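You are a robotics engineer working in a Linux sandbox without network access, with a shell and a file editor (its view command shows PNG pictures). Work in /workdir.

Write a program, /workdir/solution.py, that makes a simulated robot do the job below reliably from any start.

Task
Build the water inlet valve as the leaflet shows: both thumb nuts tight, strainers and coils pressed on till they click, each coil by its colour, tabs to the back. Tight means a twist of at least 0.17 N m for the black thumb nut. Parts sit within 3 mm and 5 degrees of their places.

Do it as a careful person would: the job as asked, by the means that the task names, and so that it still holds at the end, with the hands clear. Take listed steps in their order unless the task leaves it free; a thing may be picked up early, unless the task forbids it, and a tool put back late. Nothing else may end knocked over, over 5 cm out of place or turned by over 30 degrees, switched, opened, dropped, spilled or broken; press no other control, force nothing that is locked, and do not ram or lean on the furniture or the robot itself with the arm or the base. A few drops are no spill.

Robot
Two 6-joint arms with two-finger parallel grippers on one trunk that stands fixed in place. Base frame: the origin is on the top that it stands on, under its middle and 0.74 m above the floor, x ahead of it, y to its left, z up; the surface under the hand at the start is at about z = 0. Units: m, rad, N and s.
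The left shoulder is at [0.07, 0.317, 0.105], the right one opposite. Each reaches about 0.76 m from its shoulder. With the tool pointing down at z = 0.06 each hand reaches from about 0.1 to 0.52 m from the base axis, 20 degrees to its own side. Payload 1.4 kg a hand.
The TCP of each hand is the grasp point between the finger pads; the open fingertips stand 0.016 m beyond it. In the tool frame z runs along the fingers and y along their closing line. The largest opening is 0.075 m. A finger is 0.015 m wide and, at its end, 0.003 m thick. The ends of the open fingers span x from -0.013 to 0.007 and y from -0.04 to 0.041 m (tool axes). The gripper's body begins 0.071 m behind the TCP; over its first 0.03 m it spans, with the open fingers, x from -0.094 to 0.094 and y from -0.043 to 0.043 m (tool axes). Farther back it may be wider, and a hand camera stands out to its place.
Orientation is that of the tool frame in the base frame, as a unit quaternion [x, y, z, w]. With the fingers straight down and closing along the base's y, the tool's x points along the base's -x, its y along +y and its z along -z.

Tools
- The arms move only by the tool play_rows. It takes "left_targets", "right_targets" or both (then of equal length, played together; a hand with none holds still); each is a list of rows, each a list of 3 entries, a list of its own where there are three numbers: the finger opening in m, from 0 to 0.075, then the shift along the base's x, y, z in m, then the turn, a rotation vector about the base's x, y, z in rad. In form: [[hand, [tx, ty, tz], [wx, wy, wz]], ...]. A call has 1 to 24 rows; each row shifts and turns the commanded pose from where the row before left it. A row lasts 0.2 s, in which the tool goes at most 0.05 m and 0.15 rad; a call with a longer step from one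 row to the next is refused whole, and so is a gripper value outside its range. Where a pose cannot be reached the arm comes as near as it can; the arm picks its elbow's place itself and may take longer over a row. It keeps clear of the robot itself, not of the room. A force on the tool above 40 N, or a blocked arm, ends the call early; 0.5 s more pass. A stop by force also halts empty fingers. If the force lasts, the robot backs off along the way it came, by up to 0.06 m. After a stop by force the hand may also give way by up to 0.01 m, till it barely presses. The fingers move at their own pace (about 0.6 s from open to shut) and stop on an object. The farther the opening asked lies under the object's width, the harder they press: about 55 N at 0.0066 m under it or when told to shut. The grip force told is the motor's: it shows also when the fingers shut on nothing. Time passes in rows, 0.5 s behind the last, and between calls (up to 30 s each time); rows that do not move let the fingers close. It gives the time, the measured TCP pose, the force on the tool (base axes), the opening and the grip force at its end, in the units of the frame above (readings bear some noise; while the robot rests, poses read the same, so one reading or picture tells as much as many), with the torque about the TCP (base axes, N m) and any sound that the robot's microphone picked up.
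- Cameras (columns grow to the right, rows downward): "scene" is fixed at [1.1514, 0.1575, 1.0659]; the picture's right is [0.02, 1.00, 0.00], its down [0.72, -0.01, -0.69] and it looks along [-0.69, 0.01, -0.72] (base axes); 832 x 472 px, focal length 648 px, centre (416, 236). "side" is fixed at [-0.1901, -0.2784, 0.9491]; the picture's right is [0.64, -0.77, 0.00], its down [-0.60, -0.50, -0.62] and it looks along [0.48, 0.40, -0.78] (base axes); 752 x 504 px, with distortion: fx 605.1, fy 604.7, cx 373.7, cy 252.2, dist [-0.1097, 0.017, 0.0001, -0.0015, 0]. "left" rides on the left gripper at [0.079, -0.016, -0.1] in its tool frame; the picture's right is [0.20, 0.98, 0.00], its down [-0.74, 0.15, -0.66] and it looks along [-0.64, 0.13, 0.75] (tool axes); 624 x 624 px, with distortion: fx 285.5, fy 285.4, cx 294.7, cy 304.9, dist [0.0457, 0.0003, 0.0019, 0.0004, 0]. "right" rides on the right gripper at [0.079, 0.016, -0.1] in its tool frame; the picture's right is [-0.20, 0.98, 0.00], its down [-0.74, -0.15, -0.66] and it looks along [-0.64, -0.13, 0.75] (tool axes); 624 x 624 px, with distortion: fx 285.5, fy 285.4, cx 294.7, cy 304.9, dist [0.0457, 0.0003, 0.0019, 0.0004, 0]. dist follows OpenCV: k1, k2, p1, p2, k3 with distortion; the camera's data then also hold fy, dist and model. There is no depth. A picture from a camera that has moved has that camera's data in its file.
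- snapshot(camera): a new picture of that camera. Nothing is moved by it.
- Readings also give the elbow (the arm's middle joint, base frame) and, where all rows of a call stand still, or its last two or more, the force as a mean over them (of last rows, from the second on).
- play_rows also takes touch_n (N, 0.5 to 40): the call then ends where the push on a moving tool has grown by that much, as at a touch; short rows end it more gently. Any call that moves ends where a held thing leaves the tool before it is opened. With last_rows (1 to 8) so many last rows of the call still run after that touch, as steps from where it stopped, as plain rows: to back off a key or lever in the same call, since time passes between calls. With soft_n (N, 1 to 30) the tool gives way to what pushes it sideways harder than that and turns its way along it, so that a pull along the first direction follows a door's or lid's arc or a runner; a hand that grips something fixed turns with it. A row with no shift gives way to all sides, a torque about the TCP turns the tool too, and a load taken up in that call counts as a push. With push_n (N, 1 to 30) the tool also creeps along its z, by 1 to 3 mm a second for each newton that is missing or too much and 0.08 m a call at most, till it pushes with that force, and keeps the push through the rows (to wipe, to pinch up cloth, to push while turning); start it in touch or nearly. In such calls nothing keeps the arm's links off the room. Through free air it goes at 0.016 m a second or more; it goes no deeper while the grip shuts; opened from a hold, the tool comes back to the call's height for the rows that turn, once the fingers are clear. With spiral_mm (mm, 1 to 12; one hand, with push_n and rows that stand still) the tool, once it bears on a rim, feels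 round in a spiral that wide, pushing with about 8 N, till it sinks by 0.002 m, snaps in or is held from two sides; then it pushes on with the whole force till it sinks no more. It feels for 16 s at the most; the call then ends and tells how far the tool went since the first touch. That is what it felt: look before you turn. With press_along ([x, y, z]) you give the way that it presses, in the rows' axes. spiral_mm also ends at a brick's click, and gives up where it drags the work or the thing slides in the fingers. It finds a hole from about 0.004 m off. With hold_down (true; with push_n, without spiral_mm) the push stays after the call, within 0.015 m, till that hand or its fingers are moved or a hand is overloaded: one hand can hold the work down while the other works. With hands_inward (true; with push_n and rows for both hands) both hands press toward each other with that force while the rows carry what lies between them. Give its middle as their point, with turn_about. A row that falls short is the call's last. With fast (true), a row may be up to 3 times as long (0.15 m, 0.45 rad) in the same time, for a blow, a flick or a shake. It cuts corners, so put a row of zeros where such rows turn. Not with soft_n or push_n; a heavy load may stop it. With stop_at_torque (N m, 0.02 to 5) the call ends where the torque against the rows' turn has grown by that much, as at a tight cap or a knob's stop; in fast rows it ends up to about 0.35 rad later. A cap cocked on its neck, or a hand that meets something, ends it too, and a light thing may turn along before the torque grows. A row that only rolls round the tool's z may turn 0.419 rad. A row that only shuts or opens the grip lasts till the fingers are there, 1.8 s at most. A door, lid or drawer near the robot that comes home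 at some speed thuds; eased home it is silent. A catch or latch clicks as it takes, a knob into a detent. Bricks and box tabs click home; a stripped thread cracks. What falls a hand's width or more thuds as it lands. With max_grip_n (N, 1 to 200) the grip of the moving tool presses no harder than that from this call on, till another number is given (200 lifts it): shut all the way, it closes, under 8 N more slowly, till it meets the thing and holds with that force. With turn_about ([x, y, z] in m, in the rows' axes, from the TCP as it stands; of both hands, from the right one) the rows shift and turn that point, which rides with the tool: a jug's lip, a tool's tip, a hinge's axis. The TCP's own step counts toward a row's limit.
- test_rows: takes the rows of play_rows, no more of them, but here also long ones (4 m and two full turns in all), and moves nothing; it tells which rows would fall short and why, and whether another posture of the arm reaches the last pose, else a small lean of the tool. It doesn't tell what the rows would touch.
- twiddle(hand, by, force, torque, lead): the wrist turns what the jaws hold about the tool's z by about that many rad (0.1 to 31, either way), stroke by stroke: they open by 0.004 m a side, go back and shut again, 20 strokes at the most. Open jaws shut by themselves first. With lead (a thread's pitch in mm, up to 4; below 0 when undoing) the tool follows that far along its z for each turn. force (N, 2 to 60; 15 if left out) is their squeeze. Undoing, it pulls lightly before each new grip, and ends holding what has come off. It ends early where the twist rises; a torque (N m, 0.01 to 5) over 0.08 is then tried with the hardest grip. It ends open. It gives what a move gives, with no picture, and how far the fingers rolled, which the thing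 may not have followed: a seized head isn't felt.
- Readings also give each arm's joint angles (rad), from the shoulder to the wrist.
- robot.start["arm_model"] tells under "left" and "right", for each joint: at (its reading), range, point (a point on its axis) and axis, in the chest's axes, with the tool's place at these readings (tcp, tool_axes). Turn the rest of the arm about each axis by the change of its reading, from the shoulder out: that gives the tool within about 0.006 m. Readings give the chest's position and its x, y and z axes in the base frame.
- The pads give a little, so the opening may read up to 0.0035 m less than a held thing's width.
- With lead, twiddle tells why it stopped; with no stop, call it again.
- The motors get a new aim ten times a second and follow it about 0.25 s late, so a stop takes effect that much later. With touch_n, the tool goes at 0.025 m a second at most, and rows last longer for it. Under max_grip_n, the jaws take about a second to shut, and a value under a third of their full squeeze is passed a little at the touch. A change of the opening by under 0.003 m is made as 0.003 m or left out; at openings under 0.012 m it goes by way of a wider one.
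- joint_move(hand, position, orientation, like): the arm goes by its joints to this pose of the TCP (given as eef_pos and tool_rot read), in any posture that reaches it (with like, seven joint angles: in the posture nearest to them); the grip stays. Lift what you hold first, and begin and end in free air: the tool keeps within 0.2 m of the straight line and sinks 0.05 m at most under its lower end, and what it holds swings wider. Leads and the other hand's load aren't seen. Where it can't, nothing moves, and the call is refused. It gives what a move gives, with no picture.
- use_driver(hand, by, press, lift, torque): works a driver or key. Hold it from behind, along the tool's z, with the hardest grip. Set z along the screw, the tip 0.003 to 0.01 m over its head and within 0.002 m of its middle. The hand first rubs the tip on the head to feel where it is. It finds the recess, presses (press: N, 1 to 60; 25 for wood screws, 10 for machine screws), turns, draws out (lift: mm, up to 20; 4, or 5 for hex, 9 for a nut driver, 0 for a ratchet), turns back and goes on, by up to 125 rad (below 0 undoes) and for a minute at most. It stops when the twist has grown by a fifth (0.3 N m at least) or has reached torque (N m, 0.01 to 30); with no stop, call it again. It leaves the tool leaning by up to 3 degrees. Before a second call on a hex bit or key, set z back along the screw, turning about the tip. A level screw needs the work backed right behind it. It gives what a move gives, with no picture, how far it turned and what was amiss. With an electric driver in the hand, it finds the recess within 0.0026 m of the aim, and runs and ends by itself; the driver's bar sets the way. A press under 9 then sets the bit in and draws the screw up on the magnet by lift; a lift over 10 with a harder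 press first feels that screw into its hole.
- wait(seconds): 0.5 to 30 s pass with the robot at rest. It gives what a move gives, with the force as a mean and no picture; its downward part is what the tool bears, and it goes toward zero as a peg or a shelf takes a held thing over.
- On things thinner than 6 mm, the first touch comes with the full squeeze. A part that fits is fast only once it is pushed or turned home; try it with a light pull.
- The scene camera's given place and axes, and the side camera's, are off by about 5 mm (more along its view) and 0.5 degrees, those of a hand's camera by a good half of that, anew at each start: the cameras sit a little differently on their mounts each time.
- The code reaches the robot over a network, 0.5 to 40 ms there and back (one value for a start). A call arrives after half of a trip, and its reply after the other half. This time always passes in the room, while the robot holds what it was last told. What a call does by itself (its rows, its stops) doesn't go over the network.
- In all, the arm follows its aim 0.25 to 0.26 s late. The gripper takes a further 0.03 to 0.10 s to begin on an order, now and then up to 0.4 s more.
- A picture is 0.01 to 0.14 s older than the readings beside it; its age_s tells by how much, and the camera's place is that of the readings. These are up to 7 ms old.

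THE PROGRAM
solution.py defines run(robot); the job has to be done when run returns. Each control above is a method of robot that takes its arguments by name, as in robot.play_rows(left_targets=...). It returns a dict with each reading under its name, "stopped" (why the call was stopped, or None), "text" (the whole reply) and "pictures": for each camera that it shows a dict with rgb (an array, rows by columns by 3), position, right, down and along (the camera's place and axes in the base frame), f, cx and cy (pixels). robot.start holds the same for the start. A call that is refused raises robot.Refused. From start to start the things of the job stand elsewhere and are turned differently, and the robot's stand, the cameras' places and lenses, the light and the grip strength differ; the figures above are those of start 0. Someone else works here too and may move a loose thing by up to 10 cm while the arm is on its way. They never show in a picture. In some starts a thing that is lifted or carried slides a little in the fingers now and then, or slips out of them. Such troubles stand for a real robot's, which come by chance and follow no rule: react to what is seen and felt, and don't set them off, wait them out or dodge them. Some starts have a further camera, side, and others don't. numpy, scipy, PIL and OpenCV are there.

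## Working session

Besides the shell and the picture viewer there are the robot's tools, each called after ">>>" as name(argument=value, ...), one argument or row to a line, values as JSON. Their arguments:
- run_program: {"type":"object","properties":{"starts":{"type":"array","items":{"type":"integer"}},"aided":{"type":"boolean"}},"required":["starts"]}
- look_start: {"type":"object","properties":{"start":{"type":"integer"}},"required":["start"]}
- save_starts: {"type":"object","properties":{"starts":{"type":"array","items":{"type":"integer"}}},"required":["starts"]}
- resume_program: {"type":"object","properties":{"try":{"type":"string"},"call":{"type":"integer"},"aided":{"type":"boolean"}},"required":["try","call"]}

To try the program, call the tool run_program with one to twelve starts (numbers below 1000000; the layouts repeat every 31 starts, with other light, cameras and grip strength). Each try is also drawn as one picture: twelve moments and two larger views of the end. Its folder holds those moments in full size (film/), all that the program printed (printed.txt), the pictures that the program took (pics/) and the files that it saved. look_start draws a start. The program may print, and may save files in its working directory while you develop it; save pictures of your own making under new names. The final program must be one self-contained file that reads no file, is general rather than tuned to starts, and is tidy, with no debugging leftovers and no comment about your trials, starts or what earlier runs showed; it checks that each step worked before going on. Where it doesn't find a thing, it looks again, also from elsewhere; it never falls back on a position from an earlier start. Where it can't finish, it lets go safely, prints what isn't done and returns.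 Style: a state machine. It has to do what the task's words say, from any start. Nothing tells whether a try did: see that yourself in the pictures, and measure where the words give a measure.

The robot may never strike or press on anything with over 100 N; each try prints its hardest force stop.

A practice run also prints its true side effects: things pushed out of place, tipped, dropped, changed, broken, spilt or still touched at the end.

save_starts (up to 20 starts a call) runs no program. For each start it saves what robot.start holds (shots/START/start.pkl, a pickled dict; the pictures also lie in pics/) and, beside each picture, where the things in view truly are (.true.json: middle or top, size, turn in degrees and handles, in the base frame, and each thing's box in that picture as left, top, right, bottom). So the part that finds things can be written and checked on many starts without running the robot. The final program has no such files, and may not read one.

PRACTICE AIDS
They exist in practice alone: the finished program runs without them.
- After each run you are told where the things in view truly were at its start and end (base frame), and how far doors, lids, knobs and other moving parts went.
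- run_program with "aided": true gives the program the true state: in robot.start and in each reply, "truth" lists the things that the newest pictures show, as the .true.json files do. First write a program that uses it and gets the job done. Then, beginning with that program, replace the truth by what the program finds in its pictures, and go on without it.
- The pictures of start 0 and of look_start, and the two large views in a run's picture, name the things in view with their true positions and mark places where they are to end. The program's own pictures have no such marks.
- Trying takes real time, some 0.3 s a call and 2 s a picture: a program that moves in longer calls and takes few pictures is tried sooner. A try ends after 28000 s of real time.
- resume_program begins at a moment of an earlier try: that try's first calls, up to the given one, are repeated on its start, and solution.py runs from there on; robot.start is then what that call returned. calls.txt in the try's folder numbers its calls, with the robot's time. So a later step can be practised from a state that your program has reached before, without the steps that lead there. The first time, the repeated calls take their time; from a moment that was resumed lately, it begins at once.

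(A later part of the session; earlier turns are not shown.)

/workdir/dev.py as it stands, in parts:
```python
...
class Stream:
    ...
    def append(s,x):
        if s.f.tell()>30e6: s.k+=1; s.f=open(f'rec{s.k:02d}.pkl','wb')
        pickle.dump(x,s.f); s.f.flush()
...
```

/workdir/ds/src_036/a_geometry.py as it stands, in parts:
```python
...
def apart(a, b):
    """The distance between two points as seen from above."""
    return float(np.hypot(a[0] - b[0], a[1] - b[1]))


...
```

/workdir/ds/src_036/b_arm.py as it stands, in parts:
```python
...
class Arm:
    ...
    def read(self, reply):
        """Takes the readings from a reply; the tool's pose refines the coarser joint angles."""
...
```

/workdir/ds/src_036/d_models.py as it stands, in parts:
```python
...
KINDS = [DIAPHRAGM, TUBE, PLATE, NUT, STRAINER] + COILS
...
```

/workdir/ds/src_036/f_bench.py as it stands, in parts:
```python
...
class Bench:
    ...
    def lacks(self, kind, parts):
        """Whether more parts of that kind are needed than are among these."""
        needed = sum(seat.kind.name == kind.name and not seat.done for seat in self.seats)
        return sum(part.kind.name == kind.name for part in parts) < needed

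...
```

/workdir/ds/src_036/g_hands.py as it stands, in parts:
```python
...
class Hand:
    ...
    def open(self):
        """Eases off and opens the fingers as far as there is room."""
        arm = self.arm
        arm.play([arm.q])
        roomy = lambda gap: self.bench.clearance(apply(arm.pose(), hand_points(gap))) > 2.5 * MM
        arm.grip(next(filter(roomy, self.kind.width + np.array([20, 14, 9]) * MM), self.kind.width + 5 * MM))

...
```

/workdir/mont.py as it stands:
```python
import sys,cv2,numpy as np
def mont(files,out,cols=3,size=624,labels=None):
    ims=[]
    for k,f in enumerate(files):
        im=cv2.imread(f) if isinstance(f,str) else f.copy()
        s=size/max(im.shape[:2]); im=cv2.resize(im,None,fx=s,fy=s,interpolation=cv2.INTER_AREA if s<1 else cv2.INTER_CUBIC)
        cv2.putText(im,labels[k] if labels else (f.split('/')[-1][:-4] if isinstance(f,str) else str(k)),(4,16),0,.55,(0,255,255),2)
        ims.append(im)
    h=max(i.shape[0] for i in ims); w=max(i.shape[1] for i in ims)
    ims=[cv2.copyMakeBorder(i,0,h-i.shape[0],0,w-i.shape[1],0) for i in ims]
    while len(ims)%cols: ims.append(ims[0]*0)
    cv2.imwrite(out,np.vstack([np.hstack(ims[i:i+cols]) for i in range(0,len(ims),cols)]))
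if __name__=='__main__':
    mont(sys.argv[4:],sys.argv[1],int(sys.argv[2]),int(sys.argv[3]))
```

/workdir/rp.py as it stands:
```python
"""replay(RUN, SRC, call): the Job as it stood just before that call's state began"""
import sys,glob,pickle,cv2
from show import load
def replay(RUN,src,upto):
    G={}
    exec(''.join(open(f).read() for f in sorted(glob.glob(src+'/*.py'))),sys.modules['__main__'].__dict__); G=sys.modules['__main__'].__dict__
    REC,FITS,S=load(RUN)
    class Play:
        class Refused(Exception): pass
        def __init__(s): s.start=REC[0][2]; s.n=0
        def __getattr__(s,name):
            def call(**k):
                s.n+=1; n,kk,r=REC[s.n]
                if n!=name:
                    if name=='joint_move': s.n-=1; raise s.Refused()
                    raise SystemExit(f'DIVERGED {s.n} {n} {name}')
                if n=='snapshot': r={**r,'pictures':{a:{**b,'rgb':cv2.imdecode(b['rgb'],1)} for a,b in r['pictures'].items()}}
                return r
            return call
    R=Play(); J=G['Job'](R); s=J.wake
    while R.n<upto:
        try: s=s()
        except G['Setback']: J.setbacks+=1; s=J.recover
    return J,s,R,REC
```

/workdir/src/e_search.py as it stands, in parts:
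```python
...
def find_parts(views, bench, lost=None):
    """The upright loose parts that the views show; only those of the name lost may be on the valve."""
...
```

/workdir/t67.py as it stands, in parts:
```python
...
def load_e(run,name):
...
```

```bash
cd /workdir && cat src/e_search.py src/d_models.py
```

```text
# ------------------------------------------------------------------------------ finding things

TABLE = np.array([[-0.02, -0.76], [0.465, 0.76]])  # where things may stand; the leaflet is beyond it


class Overhead:
    """A view's edges, redrawn as from straight above with a pixel to the millimetre."""

    LEVEL, HALF = 15 * MM, 300

    def __init__(self, view):
        self.view, self.eye = view, view.camera[:3, 3]
        grid = np.mgrid[-self.HALF:self.HALF, -self.HALF:self.HALF, 0:1][..., 0].transpose(1, 2, 0) * MM
        points = grid + [*self.eye[:2], self.LEVEL]
        pixels = view.project(points)
        seen = view.sees(pixels) & ((points - self.eye) @ view.camera[:3, 2] > 0.05)
        seen = cv2.erode(seen.astype(np.float32), np.ones((3, 3)))
        maps = [edges * seen for edges in edge_maps(view.sample(pixels), 0.9)] + [seen]
        self.maps = [np.rint(255 * image).astype(np.uint8) for image in maps]

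    def layer(self, height, corner, size, cell):
        """The edge maps, and last what is seen at all, on a level grid at that height."""
        gain = (self.eye[2] - self.LEVEL) / (self.eye[2] - height) / MM
        row, column = (corner - self.eye[:2]) * gain + self.HALF
        warp = np.array([[cell * gain, 0, column], [0, cell * gain, row]])
        spread = np.ones((2 * int(cell / MM / 1.5) + 1,) * 2)
        return np.array([cv2.warpAffine(cv2.dilate(image, spread), warp, (int(size[1]), int(size[0])),
                                        flags=cv2.INTER_LINEAR | cv2.WARP_INVERSE_MAP)
                         for image in self.maps], np.float32) / 255


def seek(overheads, shape, yaws, cell, floor=0.0, least=0.0, count=12):
    """Where the edges that a shape shows from above lie best on those seen: (score, pose), the best first."""
    shown = ~shape.hides(shape.points, UP)
    points, tangents = shape.points[shown], shape.tangents[shown]
    eyes = np.array([overhead.eye[:2] for overhead in overheads])
    corner = np.maximum(eyes.min(0) - 0.27, TABLE[0])
    rows, columns = size = ((np.minimum(eyes.max(0) + 0.27, TABLE[1]) - corner) / cell).astype(int)
    pad = int(np.linalg.norm(points[:, :2], axis=1).max() / cell) + 2
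    heights = np.round(points[:, 2] / cell) * cell
    layers = {}
    for height in set(heights):
        total = sum(overhead.layer(height + floor, corner - pad * cell, size + 2 * pad, cell) for overhead in overheads)
        layers[height] = total[:8] / np.maximum(total[8], 1)
    best, best_yaw = np.zeros((2, rows, columns), np.float32)
    for yaw in yaws:
        vote, turn = np.zeros_like(best), rot(UP * yaw).T
        steps = np.rint((points @ turn)[:, :2] / cell).astype(int) + pad
        for (i, j), k, height in zip(steps, direction_bins((tangents @ turn)[:, :2] * [1, -1]), heights):
            vote += layers[height][k, i:i + rows, j:j + columns]
        best_yaw[vote > best] = yaw
        best = np.maximum(best, vote)
    best, found = best / len(points), []
    while len(found) < count and best.max() > least:
        i, j = np.unravel_index(best.argmax(), best.shape)
        found.append((best[i, j], standing([*(corner + cell * np.array([i, j])), floor], float(best_yaw[i, j]))))
        cv2.circle(best, (int(j), int(i)), max(pad, int(0.02 / cell)), 0, -1)
    return found


def overheads(views):
    return [Overhead(view) for view in views]


def find_trays(views, bench):
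    floor = np.mgrid[-0.12:0.121:0.02, -0.12:0.121:0.02, 0:1].reshape(3, -1).T
    found = seek(overheads(views), TRAY, np.arange(60) * 1.5 * DEG, 2 * MM, least=0.15, count=6)
    return [T for _, T in found if not any(bench.over_valve(point) for point in apply(T, floor))][:2]


def ring_colour(view, shape, T, *rings):
    """The colour of level circles on a shape, each given by its height and radius in millimetres."""
    points = np.array([(radius * np.cos(angle), radius * np.sin(angle), height)
                       for height, radius in rings for angle in ALL_ROUND]) * MM
    pixels = view.project(apply(T, points))
    shown = view.sees(pixels) & ~shape.hides(points, apply(inv(T), view.camera[:3, 3]))
    return np.median(view.sample(pixels[None])[0][shown], 0) / view.tint + 1 if shown.any() else np.full(3, np.nan)


def is_green(rgb):
    return rgb[1] > 1.09 * max(rgb[0], rgb[2])


def is_grey(rgb):
    return np.ptp(rgb) < 0.31 * rgb.max() and not is_green(rgb)


def coil_of(rgb, ground):
    red, _, blue = rgb
    return RED if red > 1.38 * blue else BLUE if blue > 1.42 * red else WHITE if rgb.mean() > ground else None


def recognise(view, kind, T):
    """Which kind of part the colours tell of, where the outline of that kind was found; or None."""
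    colour = lambda height, radius, x=0: ring_colour(view, kind.shape, T @ pose(None, [x * MM, 0, 0]), (height, radius))
    if kind.fallen:
        right = has_its_colour(view, kind, T)
    elif kind is DIAPHRAGM:
        right = colour(13.5, 2.5).min() > 1.9 * colour(3.1, 11).max()
    elif kind is TUBE:
        right = is_grey(colour(13.9, 11)) and colour(13.9, 11).mean() > 0.7 * colour(0, 23).mean()
    elif kind is NUT:
        right = is_grey(colour(13, 10.3)) and colour(13, 7.5).mean() < 0.92 * colour(0, 23).mean()
    elif kind is STRAINER:
        right = is_green(colour(17.5, 10.8))
    elif kind is PLATE:
        right = sum(colour(4, 2, x).mean() < 0.85 * colour(4, 11, x).mean() for x in BOWLS) >= 2
    else:
        right = colour(29, 2.5).mean() < 0.65 * colour(29, 9).mean()
        kind = coil_of(colour(28.7, 14), colour(0, 26).mean())
    return kind if right else None


def has_its_colour(view, kind, T):
    """Whether the widest drum of a fallen part has the colour of its kind."""
    z0, z1, radius = widest_drum(kind.shape.shape) / MM
    rgb = ring_colour(view, kind.shape.shape, T @ kind.shape.lie,
                      (z0, radius - 1.7), ((z0 + z1) / 2, radius), (z1, radius - 1.7))
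    ground = ring_colour(view, kind.shape, T, (0, 26)).mean()
    if kind.name == STRAINER.name:
        return is_green(rgb)
    if kind.name in (DIAPHRAGM.name, NUT.name):
        return is_grey(rgb) and rgb.mean() < 0.75 * ground
    if kind.name in (TUBE.name, WHITE.name):
        return is_grey(rgb) and rgb.mean() > 0.45 * ground
    return not is_grey(rgb) and rgb.argmax() == (0 if kind.name == RED.name else 2) and rgb[1] < 0.8 * rgb.max()


def refine(view, kind, guess, turns=(0,)):
    """The fit of a loose part's outline close to the guess."""
    guess = snap(view, kind.shape, [stepped(guess, [0, 0, turn, 0, 0, 0]) for turn in turns], 8 if kind is PLATE else 3)
    doubt = [0.7 * DEG, 0.7 * DEG, 1e-4 if kind.grips is None else 10 * DEG, 3 * MM, 3 * MM, 2 * MM]
    return fit(view, kind.shape, guess, doubt, widths=(3, 2, 1.5, 1, 1) if kind is PLATE else (2, 1.5, 1, 1))


def slant(view, point):
    return apart(view.camera[:3, 3], point) / view.camera[2, 3]


def identify(view, kind, guess):
    """A part of that shape near the guess: (how well it is seen, its kind, its pose), or None."""
    found = refine(view, kind, guess, (0,) if kind.grips is None or kind is PLATE else ALL_ROUND)
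    kind = recognise(view, kind, found.pose) if found.quality > 0.55 else None
    if kind is None:
        return None
    corners = apply(found.pose, np.vstack(kind.shape.hulls()))
    around = np.vstack([corners, 2 * found.pose[:3, 3] * [1, 1, 0] + corners * [-1, -1, 1]])
    unseen = 1 - view.sees(view.project(around)).mean()
    return found.quality - 0.8 * unseen - 0.1 * slant(view, found.pose[:3, 3]), kind, found.pose


def find_parts(views, bench, lost=None):
    """The upright loose parts that the views show; only those of the name lost may be on the valve."""
    tops = overheads(views)
    plates = [(PLATE, guess) for floor in ((2, 16, 35, 51, 83) if lost == PLATE.name else (2, 16))
              for _, guess in seek(tops, PLATE.shape, np.arange(90) * 2 * DEG, 2 * MM, floor * MM, 0.22, 3)]
    sightings = []
    for top in tops:
        guesses = [(kind, bench.grounded(top.view, guess)) for kind in (DIAPHRAGM, TUBE, NUT, STRAINER, RED)
                   for _, guess in seek([top], kind.shape, [0], MM, 3 * MM, 0.16)]
        sightings += [identify(top.view, kind, guess) for kind, guess in guesses + plates if bench.has_room(kind, guess)]
    parts = []
    for merit, kind, T in sorted(filter(None, sightings), key=lambda sighting: -sighting[0]):
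        if (merit > 0.45 and bench.lacks(kind, parts) and not any(part.covers(T[:3, 3]) for part in parts)
                and (kind.name == lost or not bench.over_valve(T[:3, 3], 5 * MM))):
            parts.append(Part(kind, T))
    return parts


def lumps(view, bench):
    """Spots on the table or the valve's base where the view shows edges of all directions close together."""
    maps = [cv2.GaussianBlur(edges[80:-80, 80:-80], (0, 0), 11) for edges in padded_edge_maps(view)]
    lumpiness, spots = np.prod(maps, 0) ** (1 / 8), []
    while len(spots) < 22 and lumpiness.max() > 0.012:
        pixel = cv2.minMaxLoc(lumpiness)[3]
        cv2.circle(lumpiness, pixel, 26, 0, -1)
        place = bench.grounded(view, standing(view.at_height(pixel, 15 * MM) - UP * 12 * MM))
        spot = place[:3, 3]
        on_table = spot[0] < bench.far and np.linalg.norm(bench.ground() - spot, axis=1).min() < 0.11
        if (on_table and slant(view, spot) < 1.4 and bench.has_room(NUT, place)
                and all(apart(spot, foot) > 0.075 for foot in [(0, 0)] + [arm.base for arm in bench.arms])):
            spots.append(spot)
    return spots


def fallen_sightings(view, bench, name):
    for spot, kind in product(lumps(view, bench), [kind for kind in FALLEN if kind.name == name]):
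        guesses = [standing(spot, yaw) for yaw in ((0,) if kind.grips is None else ALL_ROUND)]
        guess = snap(view, kind.shape, guesses, 20)
        if bench.has_room(kind, guess):
            yield identify(view, kind, guess)


def support(views, part):
    """How many more of a part's outline points than by chance lie on edges, in all the views."""
    kind = copy(part.kind)
    kind.shape = Tipped(kind.shape, np.eye(4))
    fits = [refine(view, kind, part.pose) for view in views if slant(view, part.position) < 1.4]
    return sum(found.count * max(0.0, found.quality - 0.45) for found in fits)


def with_fallen(parts, views, bench, name):
    """The parts, and those of that name which have fallen over; one may have passed for upright."""
    sightings = [sighting for view in views for sighting in fallen_sightings(view, bench, name) if sighting]
    fallen = [Part(kind, T) for merit, kind, T in sightings if merit > 0.2]
    supports = {part: support(views, part) for part in parts + fallen}
    for part in sorted(fallen, key=supports.get, reverse=True):
        others = [other for other in parts if not other.covers(part.position)]
        rivals = [supports[other] for other in parts if other not in others]
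        if supports[part] > 1.1 * max(rivals + [11]) and bench.lacks(part.kind, others):
            parts = others + [part]
    return parts
# ------------------------------------------------------------------------------------- shapes
# The valve's frame: x along the row of bowls from HOT to COLD, y toward the back, z up from the top.

BOWLS, POSTS, PORTS = (-46, 0, 46), (-88, 88), (-23, 23)
ROW, PORT_ROW = 15, -28.2


def valve_shape():
    shape = Shape()
    shape.box(-110, 110, -54, 54, 0, 10.8)
    shape.rectangle(-109.3, 109.3, -53.7, 53.7, 10.8)
    shape.rectangle(-66.2, 66.2, -53, -42.9, 11.1)
    shape.box(-71.8, 71.8, -8, 37.8, 10.8, 32)
    shape.rectangle(-71.8, 71.8, -8, 37.8, 32)
    for x in BOWLS:
        shape.cylinder(x, ROW, 32, 43, 21.6, 14.84)
        for z, radius in ((43, 21.6), (43, 14.84), (33, 3.7)):
            shape.circle(x, ROW, z, radius)
        shape.box(x - 6, x + 6, 37, 55, 17, 29)
    for x in PORTS:
        shape.cylinder(x, PORT_ROW, 10.8, 35.2, 13.27, 8.94)
        shape.circle(x, PORT_ROW, 35.2, 13.27)
        shape.circle(x, PORT_ROW, 35.2, 8.94)
    for x in POSTS:
        shape.cylinder(x, ROW, 10.8, 51, 6)
        shape.cylinder(x, ROW, 51, 65, 2.3)
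        for y in (-42, 42):
            shape.circle(np.sign(x) * 97.8, y, 11.5, 2.7)
    return shape


def tray_shape():
    """Its floor is left out of the solids, since things stand on it."""
    shape = Shape()
    shape.rectangle(-130, 130, -130, 130, 15, spacing=12)
    for rim in (-127, 127):
        shape.box(rim - 5, rim + 5, -132, 132, 0, 15)
        shape.box(-132, 132, rim - 5, rim + 5, 0, 15)
    return shape


def drum(shape, z0, z1, radius, bore=0.0, wall=3):
    """Adds a cylinder on the axis with all its outlines."""
    shape.cylinder(0, 0, z0, z1, radius, bore, wall)
    shape.circle(0, 0, z0, radius)
    shape.circle(0, 0, z1, radius)


def diaphragm_shape():
    shape = Shape()
    drum(shape, 0, 3.1, 14.5, wall=0)
    shape.cylinder(0, 0, 3.1, 11.5, 6.1, wall=3)
    shape.circle(0, 0, 3.1, 6.1)
    shape.cylinder(0, 0, 11.5, 13.5, 5.5)
    shape.circle(0, 0, 13.5, 5.5)
    return shape


def tube_shape():
    shape = Shape()
    drum(shape, 0, 13.9, 14.5)
    drum(shape, 13.9, 44.4, 5.95, wall=8)
    shape.cylinder(0, 0, 44.4, 46.1, 4.5)
    shape.circle(0, 0, 46.1, 4.5)
    return shape


def plate_shape():
    shape = Shape()
    shape.box(-102, 102, -19, 19, 0, 4)
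    shape.rectangle(-102, 102, -19, 19, 4)
    shape.rectangle(-102, 102, -19, 19, 0)
    for x in BOWLS + POSTS:
        shape.circle(x, 0, 4, 6.75 if x in BOWLS else 3.2)
    return shape


def nut_shape():
    shape = Shape()
    shape.cylinder(0, 0, 0, 4, 7)
    drum(shape, 4.1, 13, 12.1)
    shape.circle(0, 0, 13, 2.55)
    return shape


def strainer_shape():
    shape = Shape()
    shape.cylinder(0, 0, 0, 9.4, 8)
    drum(shape, 9.4, 17.5, 12.35)
    shape.circle(0, 0, 17.9, 9.07)
    return shape


def coil_shape():
    """The tabs point along y."""
    shape = Shape()
    drum(shape, 0, 28.7, 15.9, wall=6)
    shape.circle(0, 0, 29, 12)
    shape.circle(0, 0, 29, 6.25)
    shape.box(-8.5, 8.5, 12, 22.5, 8.3, 25.6)
    for z in (8.3, 25.6):
        shape.line((-8.5, 22.5, z), (8.5, 22.5, z), 6)
    for side in (-1, 1):
        shape.line((8.5 * side, 22.5, 8.3), (8.5 * side, 22.5, 25.6), 4)
        for z in (8.3, 25.6):
            shape.line((8.5 * side, 14, z), (8.5 * side, 22.5, z), 3)
        shape.line((1.4 * side, 31, 17.1), (7.6 * side, 31, 17.1), 3)
        for x in (1.4, 7.6):
            shape.line((x * side, 22.5, 17.1), (x * side, 31, 17.1), 3)
    return shape


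# The gripper, in the tool's frame.  Each cut across a finger: z, back x, front x, thickness.
FINGER_CUTS = np.array([(15.6, -4.8, 6.4, 2.5), (2.4, -16.5, 6.8, 4.5), (-12.8, -27.5, 7.2, 6.9),
                        (-27.4, -39.0, 7.5, 12.7), (-39.0, -58.0, 7.8, 17.3), (-49.0, -89.0, 8.1, 21.2),
                        (-55.0, -89.0, 8.2, 23.5)])
TIP, OPEN = 15.6 * MM, 75 * MM


def finger_cut(cut, gap, side):
    z, back, front, thickness = cut
    return np.array([(x, side * (gap / MM / 2 + t), z) for x in (back, front) for t in (0, thickness)]) * MM


def gripper_hulls(gap):
    """Convex bodies that cover what a hand camera shows of its own gripper."""
    hulls = [np.vstack([finger_cut(a, gap, side), finger_cut(b, gap, side)])
             for side in (-1, 1) for a, b in zip(FINGER_CUTS, FINGER_CUTS[1:])]
    return hulls + [np.array(np.meshgrid((-90, 8), (-75, 75), (-110, -59))).reshape(3, -1).T * MM]


@lru_cache(maxsize=64)
def hand_points(gap):
    """Points on the fingers and just outside the gripper's body and camera, for keeping them clear of things."""
    across = np.linspace(-1, 1, 10) * max(47, gap / MM / 2 + 25)
    points = [*product(np.linspace(-98, 98, 18), across, [-66]),
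              *product((-98, 108), across[2:-2], range(-80, -160, -12))]
    for z in np.r_[np.arange(15.6, -30, -4), -34, -39, -44, -49, -55]:
        back, front, thickness = (np.interp(-z, -FINGER_CUTS[:, 0], FINGER_CUTS[:, k]) for k in (1, 2, 3))
        points += [(x, side * (gap / MM / 2 + t), z) for side in (-1, 1) for t in (0, thickness)
                   for x in np.linspace(back, front, int((front - back) / 6) + 2)]
    return np.array(points) * MM


def finger_shape(gap):
    """The fingers' edges that the hand camera shows clearly."""
    shape = Shape()
    inner = [(5.37, 0, 15.63), (-4.82, 0, 15.58), (-16.55, 0, 2.43), (-37.31, 0, -27.4)]
    outer = [(5.37, 0, 15.63), (6.41, 2.42, 15.55), (7.21, 6.86, -12.76), (8.17, 22.96, -53.57)]
    for side in (-1, 1):
        for corners, counts in ((inner, (6, 12, 12)), (outer, (2, 14, 16))):
            corners = [(x, side * (gap / MM / 2 + t), z) for x, t, z in corners]
            for a, b, count in zip(corners, corners[1:], counts):
                shape.line(a, b, count)
    return shape


@dataclass(eq=False)
class Kind:
    """What there is to know about handling one kind of part."""
    name: str
    shape: Shape
    width: float         # between the fingers
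    tips: float          # height of the fingertips over the part's foot while it is held
    top: float           # the part's height
    mouths: tuple        # heights of its foot over the table where it has to be in line to go on
    seated: float        # and where it is home
    grips: tuple = None  # headings of the tool against the part; any, if it is round
    turns: tuple = None  # turns of the part against the valve that are right; any, if it is round
    fasten: str = "lay"  # "lay", "press" or "screw"
    slide: float = 0.0   # the last bit of the way, which it slides by itself or is screwed
    span: float = 0.0    # from its middle to its farthest hole

    def __post_init__(self):
        for length in ("width", "tips", "top", "mouths", "seated", "slide", "span"):
            setattr(self, length, np.multiply(getattr(self, length), MM))

    @property
    def fallen(self):
        return isinstance(self.shape, Tipped)


def widest_drum(shape):
    """Its lower and upper end and its radius."""
    return max(shape.cylinders, key=lambda cylinder: cylinder[4])[2:5]


def ways_to_lie(kind, underside, tilts):
    """The kinds that a part turns into when it falls over toward x, to be gripped across its widest
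    drum.  underside holds the radii of the edges on its foot, tilts its (tilt, roll) in degrees."""
    shape, (z0, z1, widest) = copy(kind.shape), widest_drum(kind.shape)
    for radius in underside:
        shape.circle(0, 0, 0, radius)
    shape.walls = [(cylinder, 2 * count if cylinder[4] == widest else count // 2) for cylinder, count in shape.walls]
    for tilt, roll in tilts:
        lie = pose(rot([0, tilt * DEG, 0])) @ standing(-UP * (z0 + z1) / 2, roll * DEG)
        corners = apply(lie, np.vstack(shape.hulls()))
        low, (_, width, top) = corners.min(0), np.ptp(corners, axis=0)
        tipped = Tipped(shape, shifted(lie, [0, -low[1] - width / 2, -low[2]]))
        grips = None if tilt == 180 and kind.grips is None else tuple(ALL_ROUND)
        yield Kind(kind.name, tipped, width / MM, max(1.5, -low[2] / MM - 9), top / MM, kind.mouths / MM, 0, grips)


ALL_ROUND = np.arange(24) * 15 * DEG
COIL_GRIPS = tuple(np.array([-90, -105, -75, -118, -62, 90, 75, 105]) * DEG)  # the fingers miss the tabs' block

DIAPHRAGM = Kind("diaphragm", diaphragm_shape(), 12.5, 6.8, 13.5, (43,), 33, slide=4.0)
TUBE = Kind("guide tube", tube_shape(), 12, 24, 46, (43,), 37)
PLATE = Kind("clamp plate", plate_shape(), 38, 0.5, 4, (83, 65), 51, (0, np.pi), (0, np.pi), span=88)
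NUT = Kind("thumb nut", nut_shape(), 24.5, 4.5, 13, (65,), 55, fasten="screw", slide=4.0)
STRAINER = Kind("strainer", strainer_shape(), 24.5, 11.3, 18, (35.2,), 25.8, fasten="press")
RED, WHITE, BLUE = COILS = [Kind(colour + " coil", coil_shape(), 32, 14.5, 29, (83,), 55, COIL_GRIPS, (0,), "press")
                            for colour in ("red", "white", "blue")]
KINDS = [DIAPHRAGM, TUBE, PLATE, NUT, STRAINER] + COILS
COIL_TILTS = [(49, -90), (90, -90), (90, -20), (90, 90), (90, 200), (180, 90)]
FALLEN = [*ways_to_lie(DIAPHRAGM, (), [(134, 0)]),
          *ways_to_lie(TUBE, (7,), [(106, 0)]),
          *ways_to_lie(NUT, (2.55, 7), [(90, 0), (180, 0)]),
          *ways_to_lie(STRAINER, (6.9,), [(62, 0), (90, 0), (180, 0)]),
          *(way for coil in COILS for way in ways_to_lie(coil, (6.25,), COIL_TILTS))]
VALVE, TRAY = valve_shape(), tray_shape()

# The leaflet's steps in their order: which part goes where.
LEAFLET = ([(DIAPHRAGM, x, ROW) for x in BOWLS] + [(TUBE, x, ROW) for x in BOWLS] + [(PLATE, 0, ROW)]
           + [(NUT, x, ROW) for x in POSTS] + [(STRAINER, x, PORT_ROW) for x in PORTS]
           + [(coil, x, ROW) for coil, x in zip(COILS, BOWLS)])


@lru_cache(maxsize=None)
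def assembled(steps, pending=False, exact=False):
    """The valve's shape after so many steps.  A pending part, that of the next step, only hides what
    is behind it; so does the plate, which has some play, in the exact shape."""
    shape = VALVE
    for step, (kind, x, y) in enumerate(LEAFLET[:steps + pending]):
        edges = step < steps and kind is not DIAPHRAGM and not (exact and kind is PLATE)
        shape = shape.joined(kind.shape, np.array([x * MM, y * MM, kind.seated]), edges)
    return shape
```

```bash
cd /workdir && cat t67.py t107.py lib.py; ls runs | tail -60; ls runs/*/first.pkl | wc -l
```

```text
exec(open('/workdir/dsl.py').read())
def load_e(run,name):
    e=pickle.load(open(f'runs/{run}/{name}.pkl','rb'))[0]
    start=pickle.load(open(f'runs/{run}/rec00.pkl','rb'))[2]
    class R: pass
    R.start=start
    b=Bench(R); b.valve=e['valve']; b.trays=e['trays']
    for a,d in zip(b.arms,e['arms']): a.__dict__.update(d)
    for s,d in zip(b.seats,e['done']): s.done=d
    b.builder=[a for a in b.arms if a.side==e['builder']][0]; b.helper=[a for a in b.arms if a.side!=e['builder']][0]
    views=[view_of(v) for v in e['views']]
    tr={}
    for ve in e['views']:
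        for a in ve['truth']: tr[a['name'],tuple(np.round(a['centre'],2))]=a
    return b,views,list(tr.values())
if __name__=='__main__':
  for run in sorted(glob.glob('runs/025*')):
    b,views,tr=load_e(run[5:],'before')
    print(run,[(np.round(T[:2,3]*1e3).tolist(),round(yaw_of(T)/DEG)) for T in b.trays])
    print('  true',[(a['name'],a['centre'],a['yaw'],a['size']) for a in tr if 'tray' in a['name']])
    parts=find_parts(views,b); b.parts=parts
    d=[]
    for p in parts:
        t=min(tr,key=lambda a:apart(a['centre'],p.position)+('tray' in a['name'])); d.append((p.position[:2]-t['centre'][:2])*1e3)
    d=np.array(d); y=np.array([p.position[1] for p in parts])
    print('  part err left',d[y>0].mean(0),'right',d[y<0].mean(0))
    pl=Planner(b)
    for p in parts:
        if p.kind is DIAPHRAGM:
            g=[g for a in b.arms for g in pl.picks(a,p,pl.LEANS)]
            print('   ',p.position*1e3,'r',min(apart(a.base,p.position) for a in b.arms),len(g),[(round(x.heading/DEG),x.lean,round(x.aside*1e3),round(x.cost,1)) for x in sorted(g,key=lambda x:x.cost)[:6]])
"""dump the first survey of a recorded run to runs/RUN/first.pkl"""
import sys,pickle
from rp import replay
RUN=sys.argv[1]
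J,s,R,REC=replay(RUN,'ds/src_'+RUN[:3],1)
while s.__name__!='calibrate': s=s()
find_parts=lambda *a:[]
s(); b=J.bench; snaps=[r for r in REC if r[0]=='snapshot']
pickle.dump([dict(done=[x.done for x in b.seats],valve=b.valve,trays=b.trays,arms=[{k:v for k,v in a.__dict__.items() if k not in('robot','chain')} for a in b.arms],builder=b.builder.side,views=[dict(pic=i+1,raw=r[2]['pictures'][v.arm.side],gap=.075,truth=r[2]['truth'],side=v.arm.side,camera=v.camera,tool=v.tool,hidden=cv2.imencode('.png',v.hidden)[1]) for i,(v,r) in enumerate(zip(J.views,snaps))])],open(f'runs/{RUN}/first.pkl','wb'))
import glob,pickle,sys,os
for _f in sorted(glob.glob('/workdir/src/*.py')): exec(compile(open(_f).read(),_f,'exec'))
np.set_printoptions(precision=3,suppress=True,linewidth=170)
from mont import mont
def draw(view,shape,T,s=3,im=None,col=(0,255,0)):
    P,px,n=shape.outline(view,T)
    if im is None: im=cv2.resize(view.rgb[:,:,::-1],None,fx=s,fy=s,interpolation=cv2.INTER_CUBIC)
    for p in px: cv2.circle(im,tuple(np.rint((p+.5)*s-.5).astype(int).tolist()),1,col,-1)
    return im
027_start28
027_start46
028_start12
028_start19
028_start29
028_start30
028_start45
028_start49
028_start51
028_start52
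028_start53
028_start55
028_start58
028_start59
030_start1
030_start2
030_start21
030_start25
030_start3
030_start30
030_start6
030_start8
031_start1
031_start12
031_start15
031_start2
031_start21
031_start25
031_start29
031_start3
031_start30
031_start6
031_start8
031_start9
032_start9
033_start0
034_start1
034_start15
034_start2
034_start25
034_start6
034_start9
035_start102
035_start133
035_start40
035_start9
036_start310
036_start311
036_start312
036_start313
036_start314
036_start315
036_start316
036_start322
036_start325
036_start332
036_start335
036_start339
037_start2
037_start33
41
```

```bash
cd /workdir && cat dsl.py && cat > t108.py <<'EOF'
import sys
exec(open('/workdir/t67.py').read().split("if __name__")[0])
from multiprocessing import Pool
def one(f):
    run=f.split('/')[1]
    b,views,tr=load_e(run,'first')
    parts=find_parts(views,b)
    bad=[]
    key={'diaphragm':'diaphragm','guide tube':'tube','clamp plate':'plate','thumb nut':'nut','strainer':'strainer','red coil':'red','white coil':'white','blue coil':'blue'}
    for p in parts:
        c=[a for a in tr if key[p.kind.name] in a['name'] and 'tray' not in a['name']]
        d=min([apart(a['centre'],p.position) for a in c],default=9)
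        if d>0.03: bad.append((p.kind.name,np.round(p.position*1e3).tolist(),round(d*1e3)))
    lack=[k.name for k in KINDS if b.lacks(k,parts)]
    return run,len(parts),bad,lack
if __name__=='__main__':
    with Pool(2) as P:
        for r in P.imap(one,sorted(glob.glob('runs/*/first.pkl'))): print(*r,flush=True)
EOF
timeout 570 python t108.py
```

```text
exec(open('/workdir/lib.py').read())
def entries(fn,runs='*',pics=None):
    for f in sorted(glob.glob(f'/workdir/ds/{runs}.pkl')):
        for e in pickle.load(open(f,'rb')):
            if e['fn']==fn and (pics is None or e['pic'] in pics): e['run']=os.path.basename(f)[:-4].replace('_start','/'); yield e
def view_of(e):
    v=View({**e['raw'],'rgb':cv2.imdecode(e['raw']['rgb'],1)}); v.camera=e['camera']; v.tool=e['tool']; v.hidden=cv2.imdecode(e['hidden'],0); return v
def bench_of(e):
    b=Bench.__new__(Bench); b.valve=e['valve']; b.parts=[]; b.trays=[]
    b.seats=[Seat(kind,np.array([x*MM,y*MM,kind.seated]),d) for (kind,x,y),d in zip(LEAFLET,e['done'])]; return b
def tile(ims,c=None,name='s'):
    H=max(i.shape[0] for i in ims); W=max(i.shape[1] for i in ims); c=c or max(1,min(len(ims),1750//W))
    out=np.zeros((H*((len(ims)+c-1)//c),W*c,3),np.uint8)
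    for i,im in enumerate(ims): out[i//c*H:i//c*H+im.shape[0],i%c*W:i%c*W+im.shape[1]]=im
    cv2.imwrite(f'/workdir/v/{name}.png',out)
def label(im,t): cv2.putText(im,str(t),(4,16),0,.55,(0,255,255),2); return im
def draw2(v,shape,T,s=2,box=None):
    P,px,n=shape.outline(v,T); o,w=nearest_edges(v,px,n,1); good=w*(np.abs(o)<.8)
    x0,y0,x1,y1=box or (0,0,624,624)
    im=cv2.resize(np.ascontiguousarray(v.rgb[y0:y1,x0:x1,::-1]),None,fx=s,fy=s,interpolation=cv2.INTER_CUBIC)
    for p,g in zip(px,good): cv2.circle(im,tuple(np.rint((p-[x0,y0]+.5)*s-.5).astype(int).tolist()),1,(0,255,0) if g>.5 else (0,0,255),-1)
    return immultiprocessing.pool.RemoteTraceback: 
"""
Traceback (most recent call last):
  File "/workdir/t108.py", line 6, in one
    b,views,tr=load_e(run,'first')
               ~~~~~~^^^^^^^^^^^^^
  File "<string>", line 4, in load_e
FileNotFoundError: [Errno 2] No such file or directory: 'runs/023_start71/rec00.pkl'
"""

The above exception was the direct cause of the following exception:

Traceback (most recent call last):
  File "/workdir/t108.py", line 18, in <module>
    for r in P.imap(one,sorted(glob.glob('runs/*/first.pkl'))): print(*r,flush=True)
             ~~~~~~^^^^^^^^^^^^^^^^^^^^^^^^^^^^^^^^^^^^^^^^^^^
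FileNotFoundError: [Errno 2] No such file or directory: 'runs/023_start71/rec00.pkl'
```

```bash
cd /workdir && cat rp.py; ls runs/023_start71 runs/036_start310; df -h /workdir; cat dev.py
```

```text
"""replay(RUN, SRC, call): the Job as it stood just before that call's state began"""
import sys,glob,pickle,cv2
from show import load
def replay(RUN,src,upto):
    G={}
    exec(''.join(open(f).read() for f in sorted(glob.glob(src+'/*.py'))),sys.modules['__main__'].__dict__); G=sys.modules['__main__'].__dict__
    REC,FITS,S=load(RUN)
    class Play:
        class Refused(Exception): pass
        def __init__(s): s.start=REC[0][2]; s.n=0
        def __getattr__(s,name):
            def call(**k):
                s.n+=1; n,kk,r=REC[s.n]
                if n!=name:
                    if name=='joint_move': s.n-=1; raise s.Refused()
                    raise SystemExit(f'DIVERGED {s.n} {n} {name}')
                if n=='snapshot': r={**r,'pictures':{a:{**b,'rgb':cv2.imdecode(b['rgb'],1)} for a,b in r['pictures'].items()}}
                return r
            return call
    R=Play(); J=G['Job'](R); s=J.wake
    while R.n<upto:
        try: s=s()
        except G['Setback']: J.setbacks+=1; s=J.recover
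    return J,s,R,REC
runs/023_start71:
calls.txt
film.png
first.pkl
log.txt
printed.txt
rec.pkl
solution.py

runs/036_start310:
calls.txt
film
film.png
first.pkl
log.txt
pics
printed.txt
rec00.pkl
rec01.pkl
rec02.pkl
rec03.pkl
solution.py
Filesystem      Size  Used Avail Use% Mounted on
/dev/vda        252G   10G   72G  13% /
# ---- development harness
import pickle, time, traceback
np.set_printoptions(precision=2,suppress=True,linewidth=200)
import sys,os,resource; T0=time.time()
class Stream:
    f=open('rec00.pkl','wb'); k=0
    def append(s,x):
        if s.f.tell()>30e6: s.k+=1; s.f=open(f'rec{s.k:02d}.pkl','wb')
        pickle.dump(x,s.f); s.f.flush()
REC=Stream(); OUT=open('log.txt','w'); NPIC=[0]
def log(*a): print(*a,file=OUT,flush=True)
class Rec:
    def __init__(s,r): s.r=r; s.start=r.start; s.Refused=r.Refused; s.n=0; s.t=0; s.truth=r.start.get('truth',[]); REC.append(('start',{},r.start))
    def __getattr__(s,name):
        def call(**k):
            s.n+=1; rep=getattr(s.r,name)(**k); s.t=rep.get('t',s.t); c=dict(rep)
            if name=='snapshot':
                NPIC[0]+=1; s.truth=rep.get('truth',[]); c['pictures']={a:{**b,'rgb':cv2.imencode('.png',b['rgb'])[1]} for a,b in rep['pictures'].items()}
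            elif name!='test_rows':
                extra=[l for l in rep['text'].split('\n') if not any(l.startswith(p) for p in('t:','left_','right_','chest','left joints allow','right joints allow','truth'))]
                if extra or rep['stopped']: log(f'   [{s.n} t={s.t}] {name}',{a:b for a,b in k.items() if 'targets' not in a},rep['stopped'],extra)
            REC.append((name,k,c)); return rep
        return call
_fit=fit; FITS=[]; QUIET=[0]
def fit(view,shape,guess,spread,*a,**k):
    f=_fit(view,shape,guess,spread,*a,**k); d=difference(f.pose,guess)
    if QUIET[0]: return f
    name=next((k.name for k in KINDS if k.shape is shape),'fallen' if isinstance(shape,Tipped) else 'screened' if isinstance(shape,Screened) else 'valve' if len(shape.points)>300 else 'other')
    log(f'   fit#{NPIC[0]} {name} q={f.quality:.2f} n={f.count} at',f.pose[:3,3]*1e3,f'tilt {tilt_of(f.pose)/DEG:.1f} moved',d[:3]*1e3,d[3:]/DEG)
    FITS.append((NPIC[0],name,shape.outline(view,f.pose)[1].astype(np.float32),f.quality)); return f
_settle=Arm.settle
def settle(s,goal,*a,**k):
    n=s.robot.n; e0=difference(goal,s.pose()); ok=_settle(s,goal,*a,**k); e=difference(goal,s.pose())
    log(f'   settle {ok} calls={s.robot.n-n} from',e0[:3]*1e3,e0[3:]/DEG,'to',e[:3]*1e3,e[3:]/DEG); return ok
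Arm.settle=settle
def finish(robot):
    REC.append(('fits',{},FITS)); log('calls',robot.n,'pictures',NPIC[0],'t',robot.t,'cpu',time.process_time(),'wall',time.time()-T0,'MB',resource.getrusage(0).ru_maxrss//1024)
NAMES={'black thumb nut':'thumb nut'}
def rel(R,b,name,at):
    v=[a for a in R.truth if a['name']=='valve body']
    if v: R.W=standing(v[0]['centre'][:2]+[0],v[0]['yaw']*DEG)
    if 'W' not in R.__dict__: return
    for a in R.truth:
        p=apply(inv(R.W),a['centre'])
        if NAMES.get(a['name'],a['name'])==name and apart(p,at)<.022: log('   truth',a['name'],p*1e3,'yaw',round(a['yaw']-yaw_of(R.W)/DEG),'tilt',a.get('tilt'))
def trace(cls,name,after=None):
    f=getattr(cls,name)
    def g(s,*a,**k):
        try: r=f(s,*a,**k)
        except Exception as e:
            if not hasattr(e,'told'): e.told=1; log(f'SETBACK in {name}: {e} [call {RR[0].n} pic {NPIC[0]}]','' if isinstance(e,Setback) else traceback.format_exc())
            raise
        if after: after(s,r,*a)
        return r
    g.__name__=name; setattr(cls,name,g)
RR=[None]
def _chosen(j,r):
    if j.hand: g=j.hand.grasp; log('=====',j.seat,'call',RR[0].n,'t',RR[0].t,'wall',round(time.time()-T0),g.arm.side,'part',j.part.position*1e3,f'heading {g.heading/DEG:.0f} lean {g.lean} cost {g.cost:.2f}','place',None if j.place is None else (j.place[:2,3]*1e3,round(yaw_of(j.place)/DEG)))
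def _radial(h,v): o=h.arm.outward(h.foot()[:3,3]); return np.array([o,np.cross(UP,o),UP])@v
trace(Job,'choose',_chosen)
for n_ in('pick','hand_over','insert','press','press_on_top','screw','release','recover','survey','calibrate'): trace(Job,n_)
trace(Hand,'drag',lambda h,r,p:log(' DRAGGED',p.position*1e3,'to',h.arm.pose()[:3,3]*1e3))
for n_ in('drag','check','inspect','search','put_aside','give_up','withdraw'): trace(Job,n_)
def _in_seat(b,*a):
    QUIET[0]+=1
    try: T=_is(b,*a)
    finally: QUIET[0]-=1
    d=None if T is None else difference(T,a[0].pose())
    log(' INSEAT',NPIC[0],*([None] if d is None else [d[:3]*1e3,d[3:]/DEG])); rel(RR[0],b,a[0].kind.name,a[0].position); return T
_is=Bench.in_seat; Bench.in_seat=_in_seat
def _look(h,view,fresh=False):
    old=h.held; QUIET[0]+=1
    try: _lh(h,view,fresh)
    finally: QUIET[0]-=1
    if h.held is not old: d=difference(h.held,old); log(' HELD' if fresh else ' SLID',NPIC[0],h.held[:3,3]*1e3,'by',d[:3]*1e3,d[3:]/DEG)
    FITS.append((NPIC[0],'held',h.kind.shape.outline(copy_unhidden(view),view.tool@h.held)[1].astype(np.float32),0))
def copy_unhidden(v): v=copy(v); v.hidden=v.hidden*0; return v
_lh=Hand.look_in_hand; Hand.look_in_hand=_look
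def _rim(h,p):
    old=h.held; _lr(h,p); log(' RIM',(h.held-old)[:3,3]*1e3)
_lr=Hand.learn_from_rim; Hand.learn_from_rim=_rim
trace(Hand,'take',lambda h,r,*a:log(' TAKEN gap',h.arm.gap,'held',h.held[:3,3]*1e3,'tilt %.1f'%(tilt_of(h.foot())/DEG)))
trace(Hand,'align',lambda h,m,*a:log(' ALIGNED',_radial(h,(h.foot()-m)[:3,3])*1e3,difference(h.foot(),m)[3:]/DEG,'call',RR[0].n))
def _entered(h,r,m,p):
    log(' ENTER',r,_radial(h,(h.foot()-m)[:3,3])*1e3,'F',h.arm.force)
    if r and BIAS:
        QUIET[0]+=1
        v=h.bench.picture(h.arm); v.hide(h.kind.shape.hulls(),h.foot()); V=h.bench.lock_valve(v,h.bench.valve); QUIET[0]-=1
        if V is not None:
            e=(h.foot()-V@p)[:3,3]; u=(h.foot()-v.camera)[:3,3]; u/=np.linalg.norm(u); uh=u[:2]/np.hypot(*u[:2])
            log(' BIAS',h.kind.name.split()[-1],'%.2f %.2f %.2f'%(e[:2]@uh*1e3,(uh[0]*e[1]-uh[1]*e[0])*1e3,np.hypot(*u[:2])))
BIAS=False
trace(Hand,'enter',_entered)
trace(Hand,'lower',lambda h,r,*a:log(' LOWER short %.1f'%(r*1e3),'F',h.arm.force))
trace(Hand,'bear',lambda h,r,F,*a:log(' BEAR',F,r,'z %.1f'%((h.arm.pose() if h.held is None else h.foot())[2,3]*1e3),'F',h.arm.force))
trace(Hand,'swing_limit',lambda h,r,*a:log(' LIMIT %.2f'%r))
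trace(Hand,'regrip',lambda h,r,*a:log(' REGRIP',h.arm.gap,'z %.1f'%((h.arm.pose()[2,3]-TIP)*1e3)))
trace(Hand,'tighten',lambda h,r,ax,*a:log(' TIGHTEN',r,'swing %.2f'%h.swing(ax)))
trace(Bench,'calibrate_joints',lambda b,r,a,*k:log('CALIBRATED',a.side,a.offset/DEG,a.stand[:3,3]*1e3,r[:3,3]*1e3))
trace(Bench,'survey',lambda b,r,*a:log('SURVEYED',NPIC[0],len(r)))
def quiet(name):
    f=globals()[name]
    def g(*a,**k):
        QUIET[0]+=1
        try: r=f(*a,**k)
        finally: QUIET[0]-=1
        if name=='find_parts': log('PARTS',[(p.kind.name,np.round(p.position*1e3).tolist(),round(yaw_of(p.pose)/DEG)) for p in r])
        if name=='with_fallen': log('FALLEN',[(p.kind.name,round(tilt_of(p.kind.shape.lie)/DEG),np.round(p.position*1e3).tolist(),round(yaw_of(p.pose)/DEG)) for p in r if p.kind.fallen],'TRUE',[(t['name'],t['tilt'],t['centre']) for t in RR[0].truth if t['name']==a[3]])
        if name=='find_trays': log('TRAYS',[(np.round(T[:2,3]*1e3).tolist(),round(yaw_of(T)/DEG)) for T in r])
        return r
    globals()[name]=g
for n_ in('find_parts','find_trays','with_fallen'): quiet(n_)
trace(Bench,'refind_valve',lambda b,r:log('REFOUND',b.valve[:2,3]*1e3,yaw_of(b.valve)/DEG))
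def run(robot):
    R=RR[0]=Rec(robot)
    try: experiment(R) if 'experiment' in globals() else Job(R).run()
    except Exception: log(traceback.format_exc()); print(traceback.format_exc()[-300:])
    finish(R)
Job.PATIENCE=5
```

```bash
cd /workdir && sed -i "s#start=pickle.load(open(f'runs/{run}/rec00.pkl','rb'))\[2\]#start=pickle.load(open(sorted(glob.glob(f'runs/{run}/rec*.pkl'))[0],'rb')); start=start[2] if isinstance(start[0],str) else start[0][0][2] if isinstance(start[0],list) else start[0][2]#" t67.py && timeout 570 python t108.py
```

```text
023_start71 14 [] []
028_start12 14 [] []
028_start19 14 [] []
028_start29 14 [] []
028_start30 14 [] []
028_start45 14 [] []
028_start49 14 [] []
028_start51 14 [] []
028_start52 14 [] []
028_start53 14 [] []
028_start55 14 [] []
028_start58 14 [] []
028_start59 14 [] []
031_start1 14 [] []
031_start12 14 [] []
031_start15 14 [] []
031_start2 14 [] []
031_start21 14 [] []
031_start25 14 [] []
031_start29 14 [] []
031_start3 14 [] []
031_start30 14 [] []
031_start6 14 [] []
031_start8 14 [] []
031_start9 14 [('diaphragm', [88.0, 367.0, 1.0], 33)] []
035_start102 14 [] []
035_start133 14 [] []
035_start40 14 [] []
035_start9 14 [('diaphragm', [91.0, 365.0, 1.0], 31)] []
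036_start310 14 [] []
036_start311 14 [] []
036_start312 14 [] []
036_start313 14 [] []
036_start314 14 [] []
036_start315 14 [] []
036_start316 14 [] []
036_start322 14 [] []
036_start325 14 [] []
036_start332 14 [] []
036_start335 13 [] ['guide tube']
036_start339 14 [] []
```

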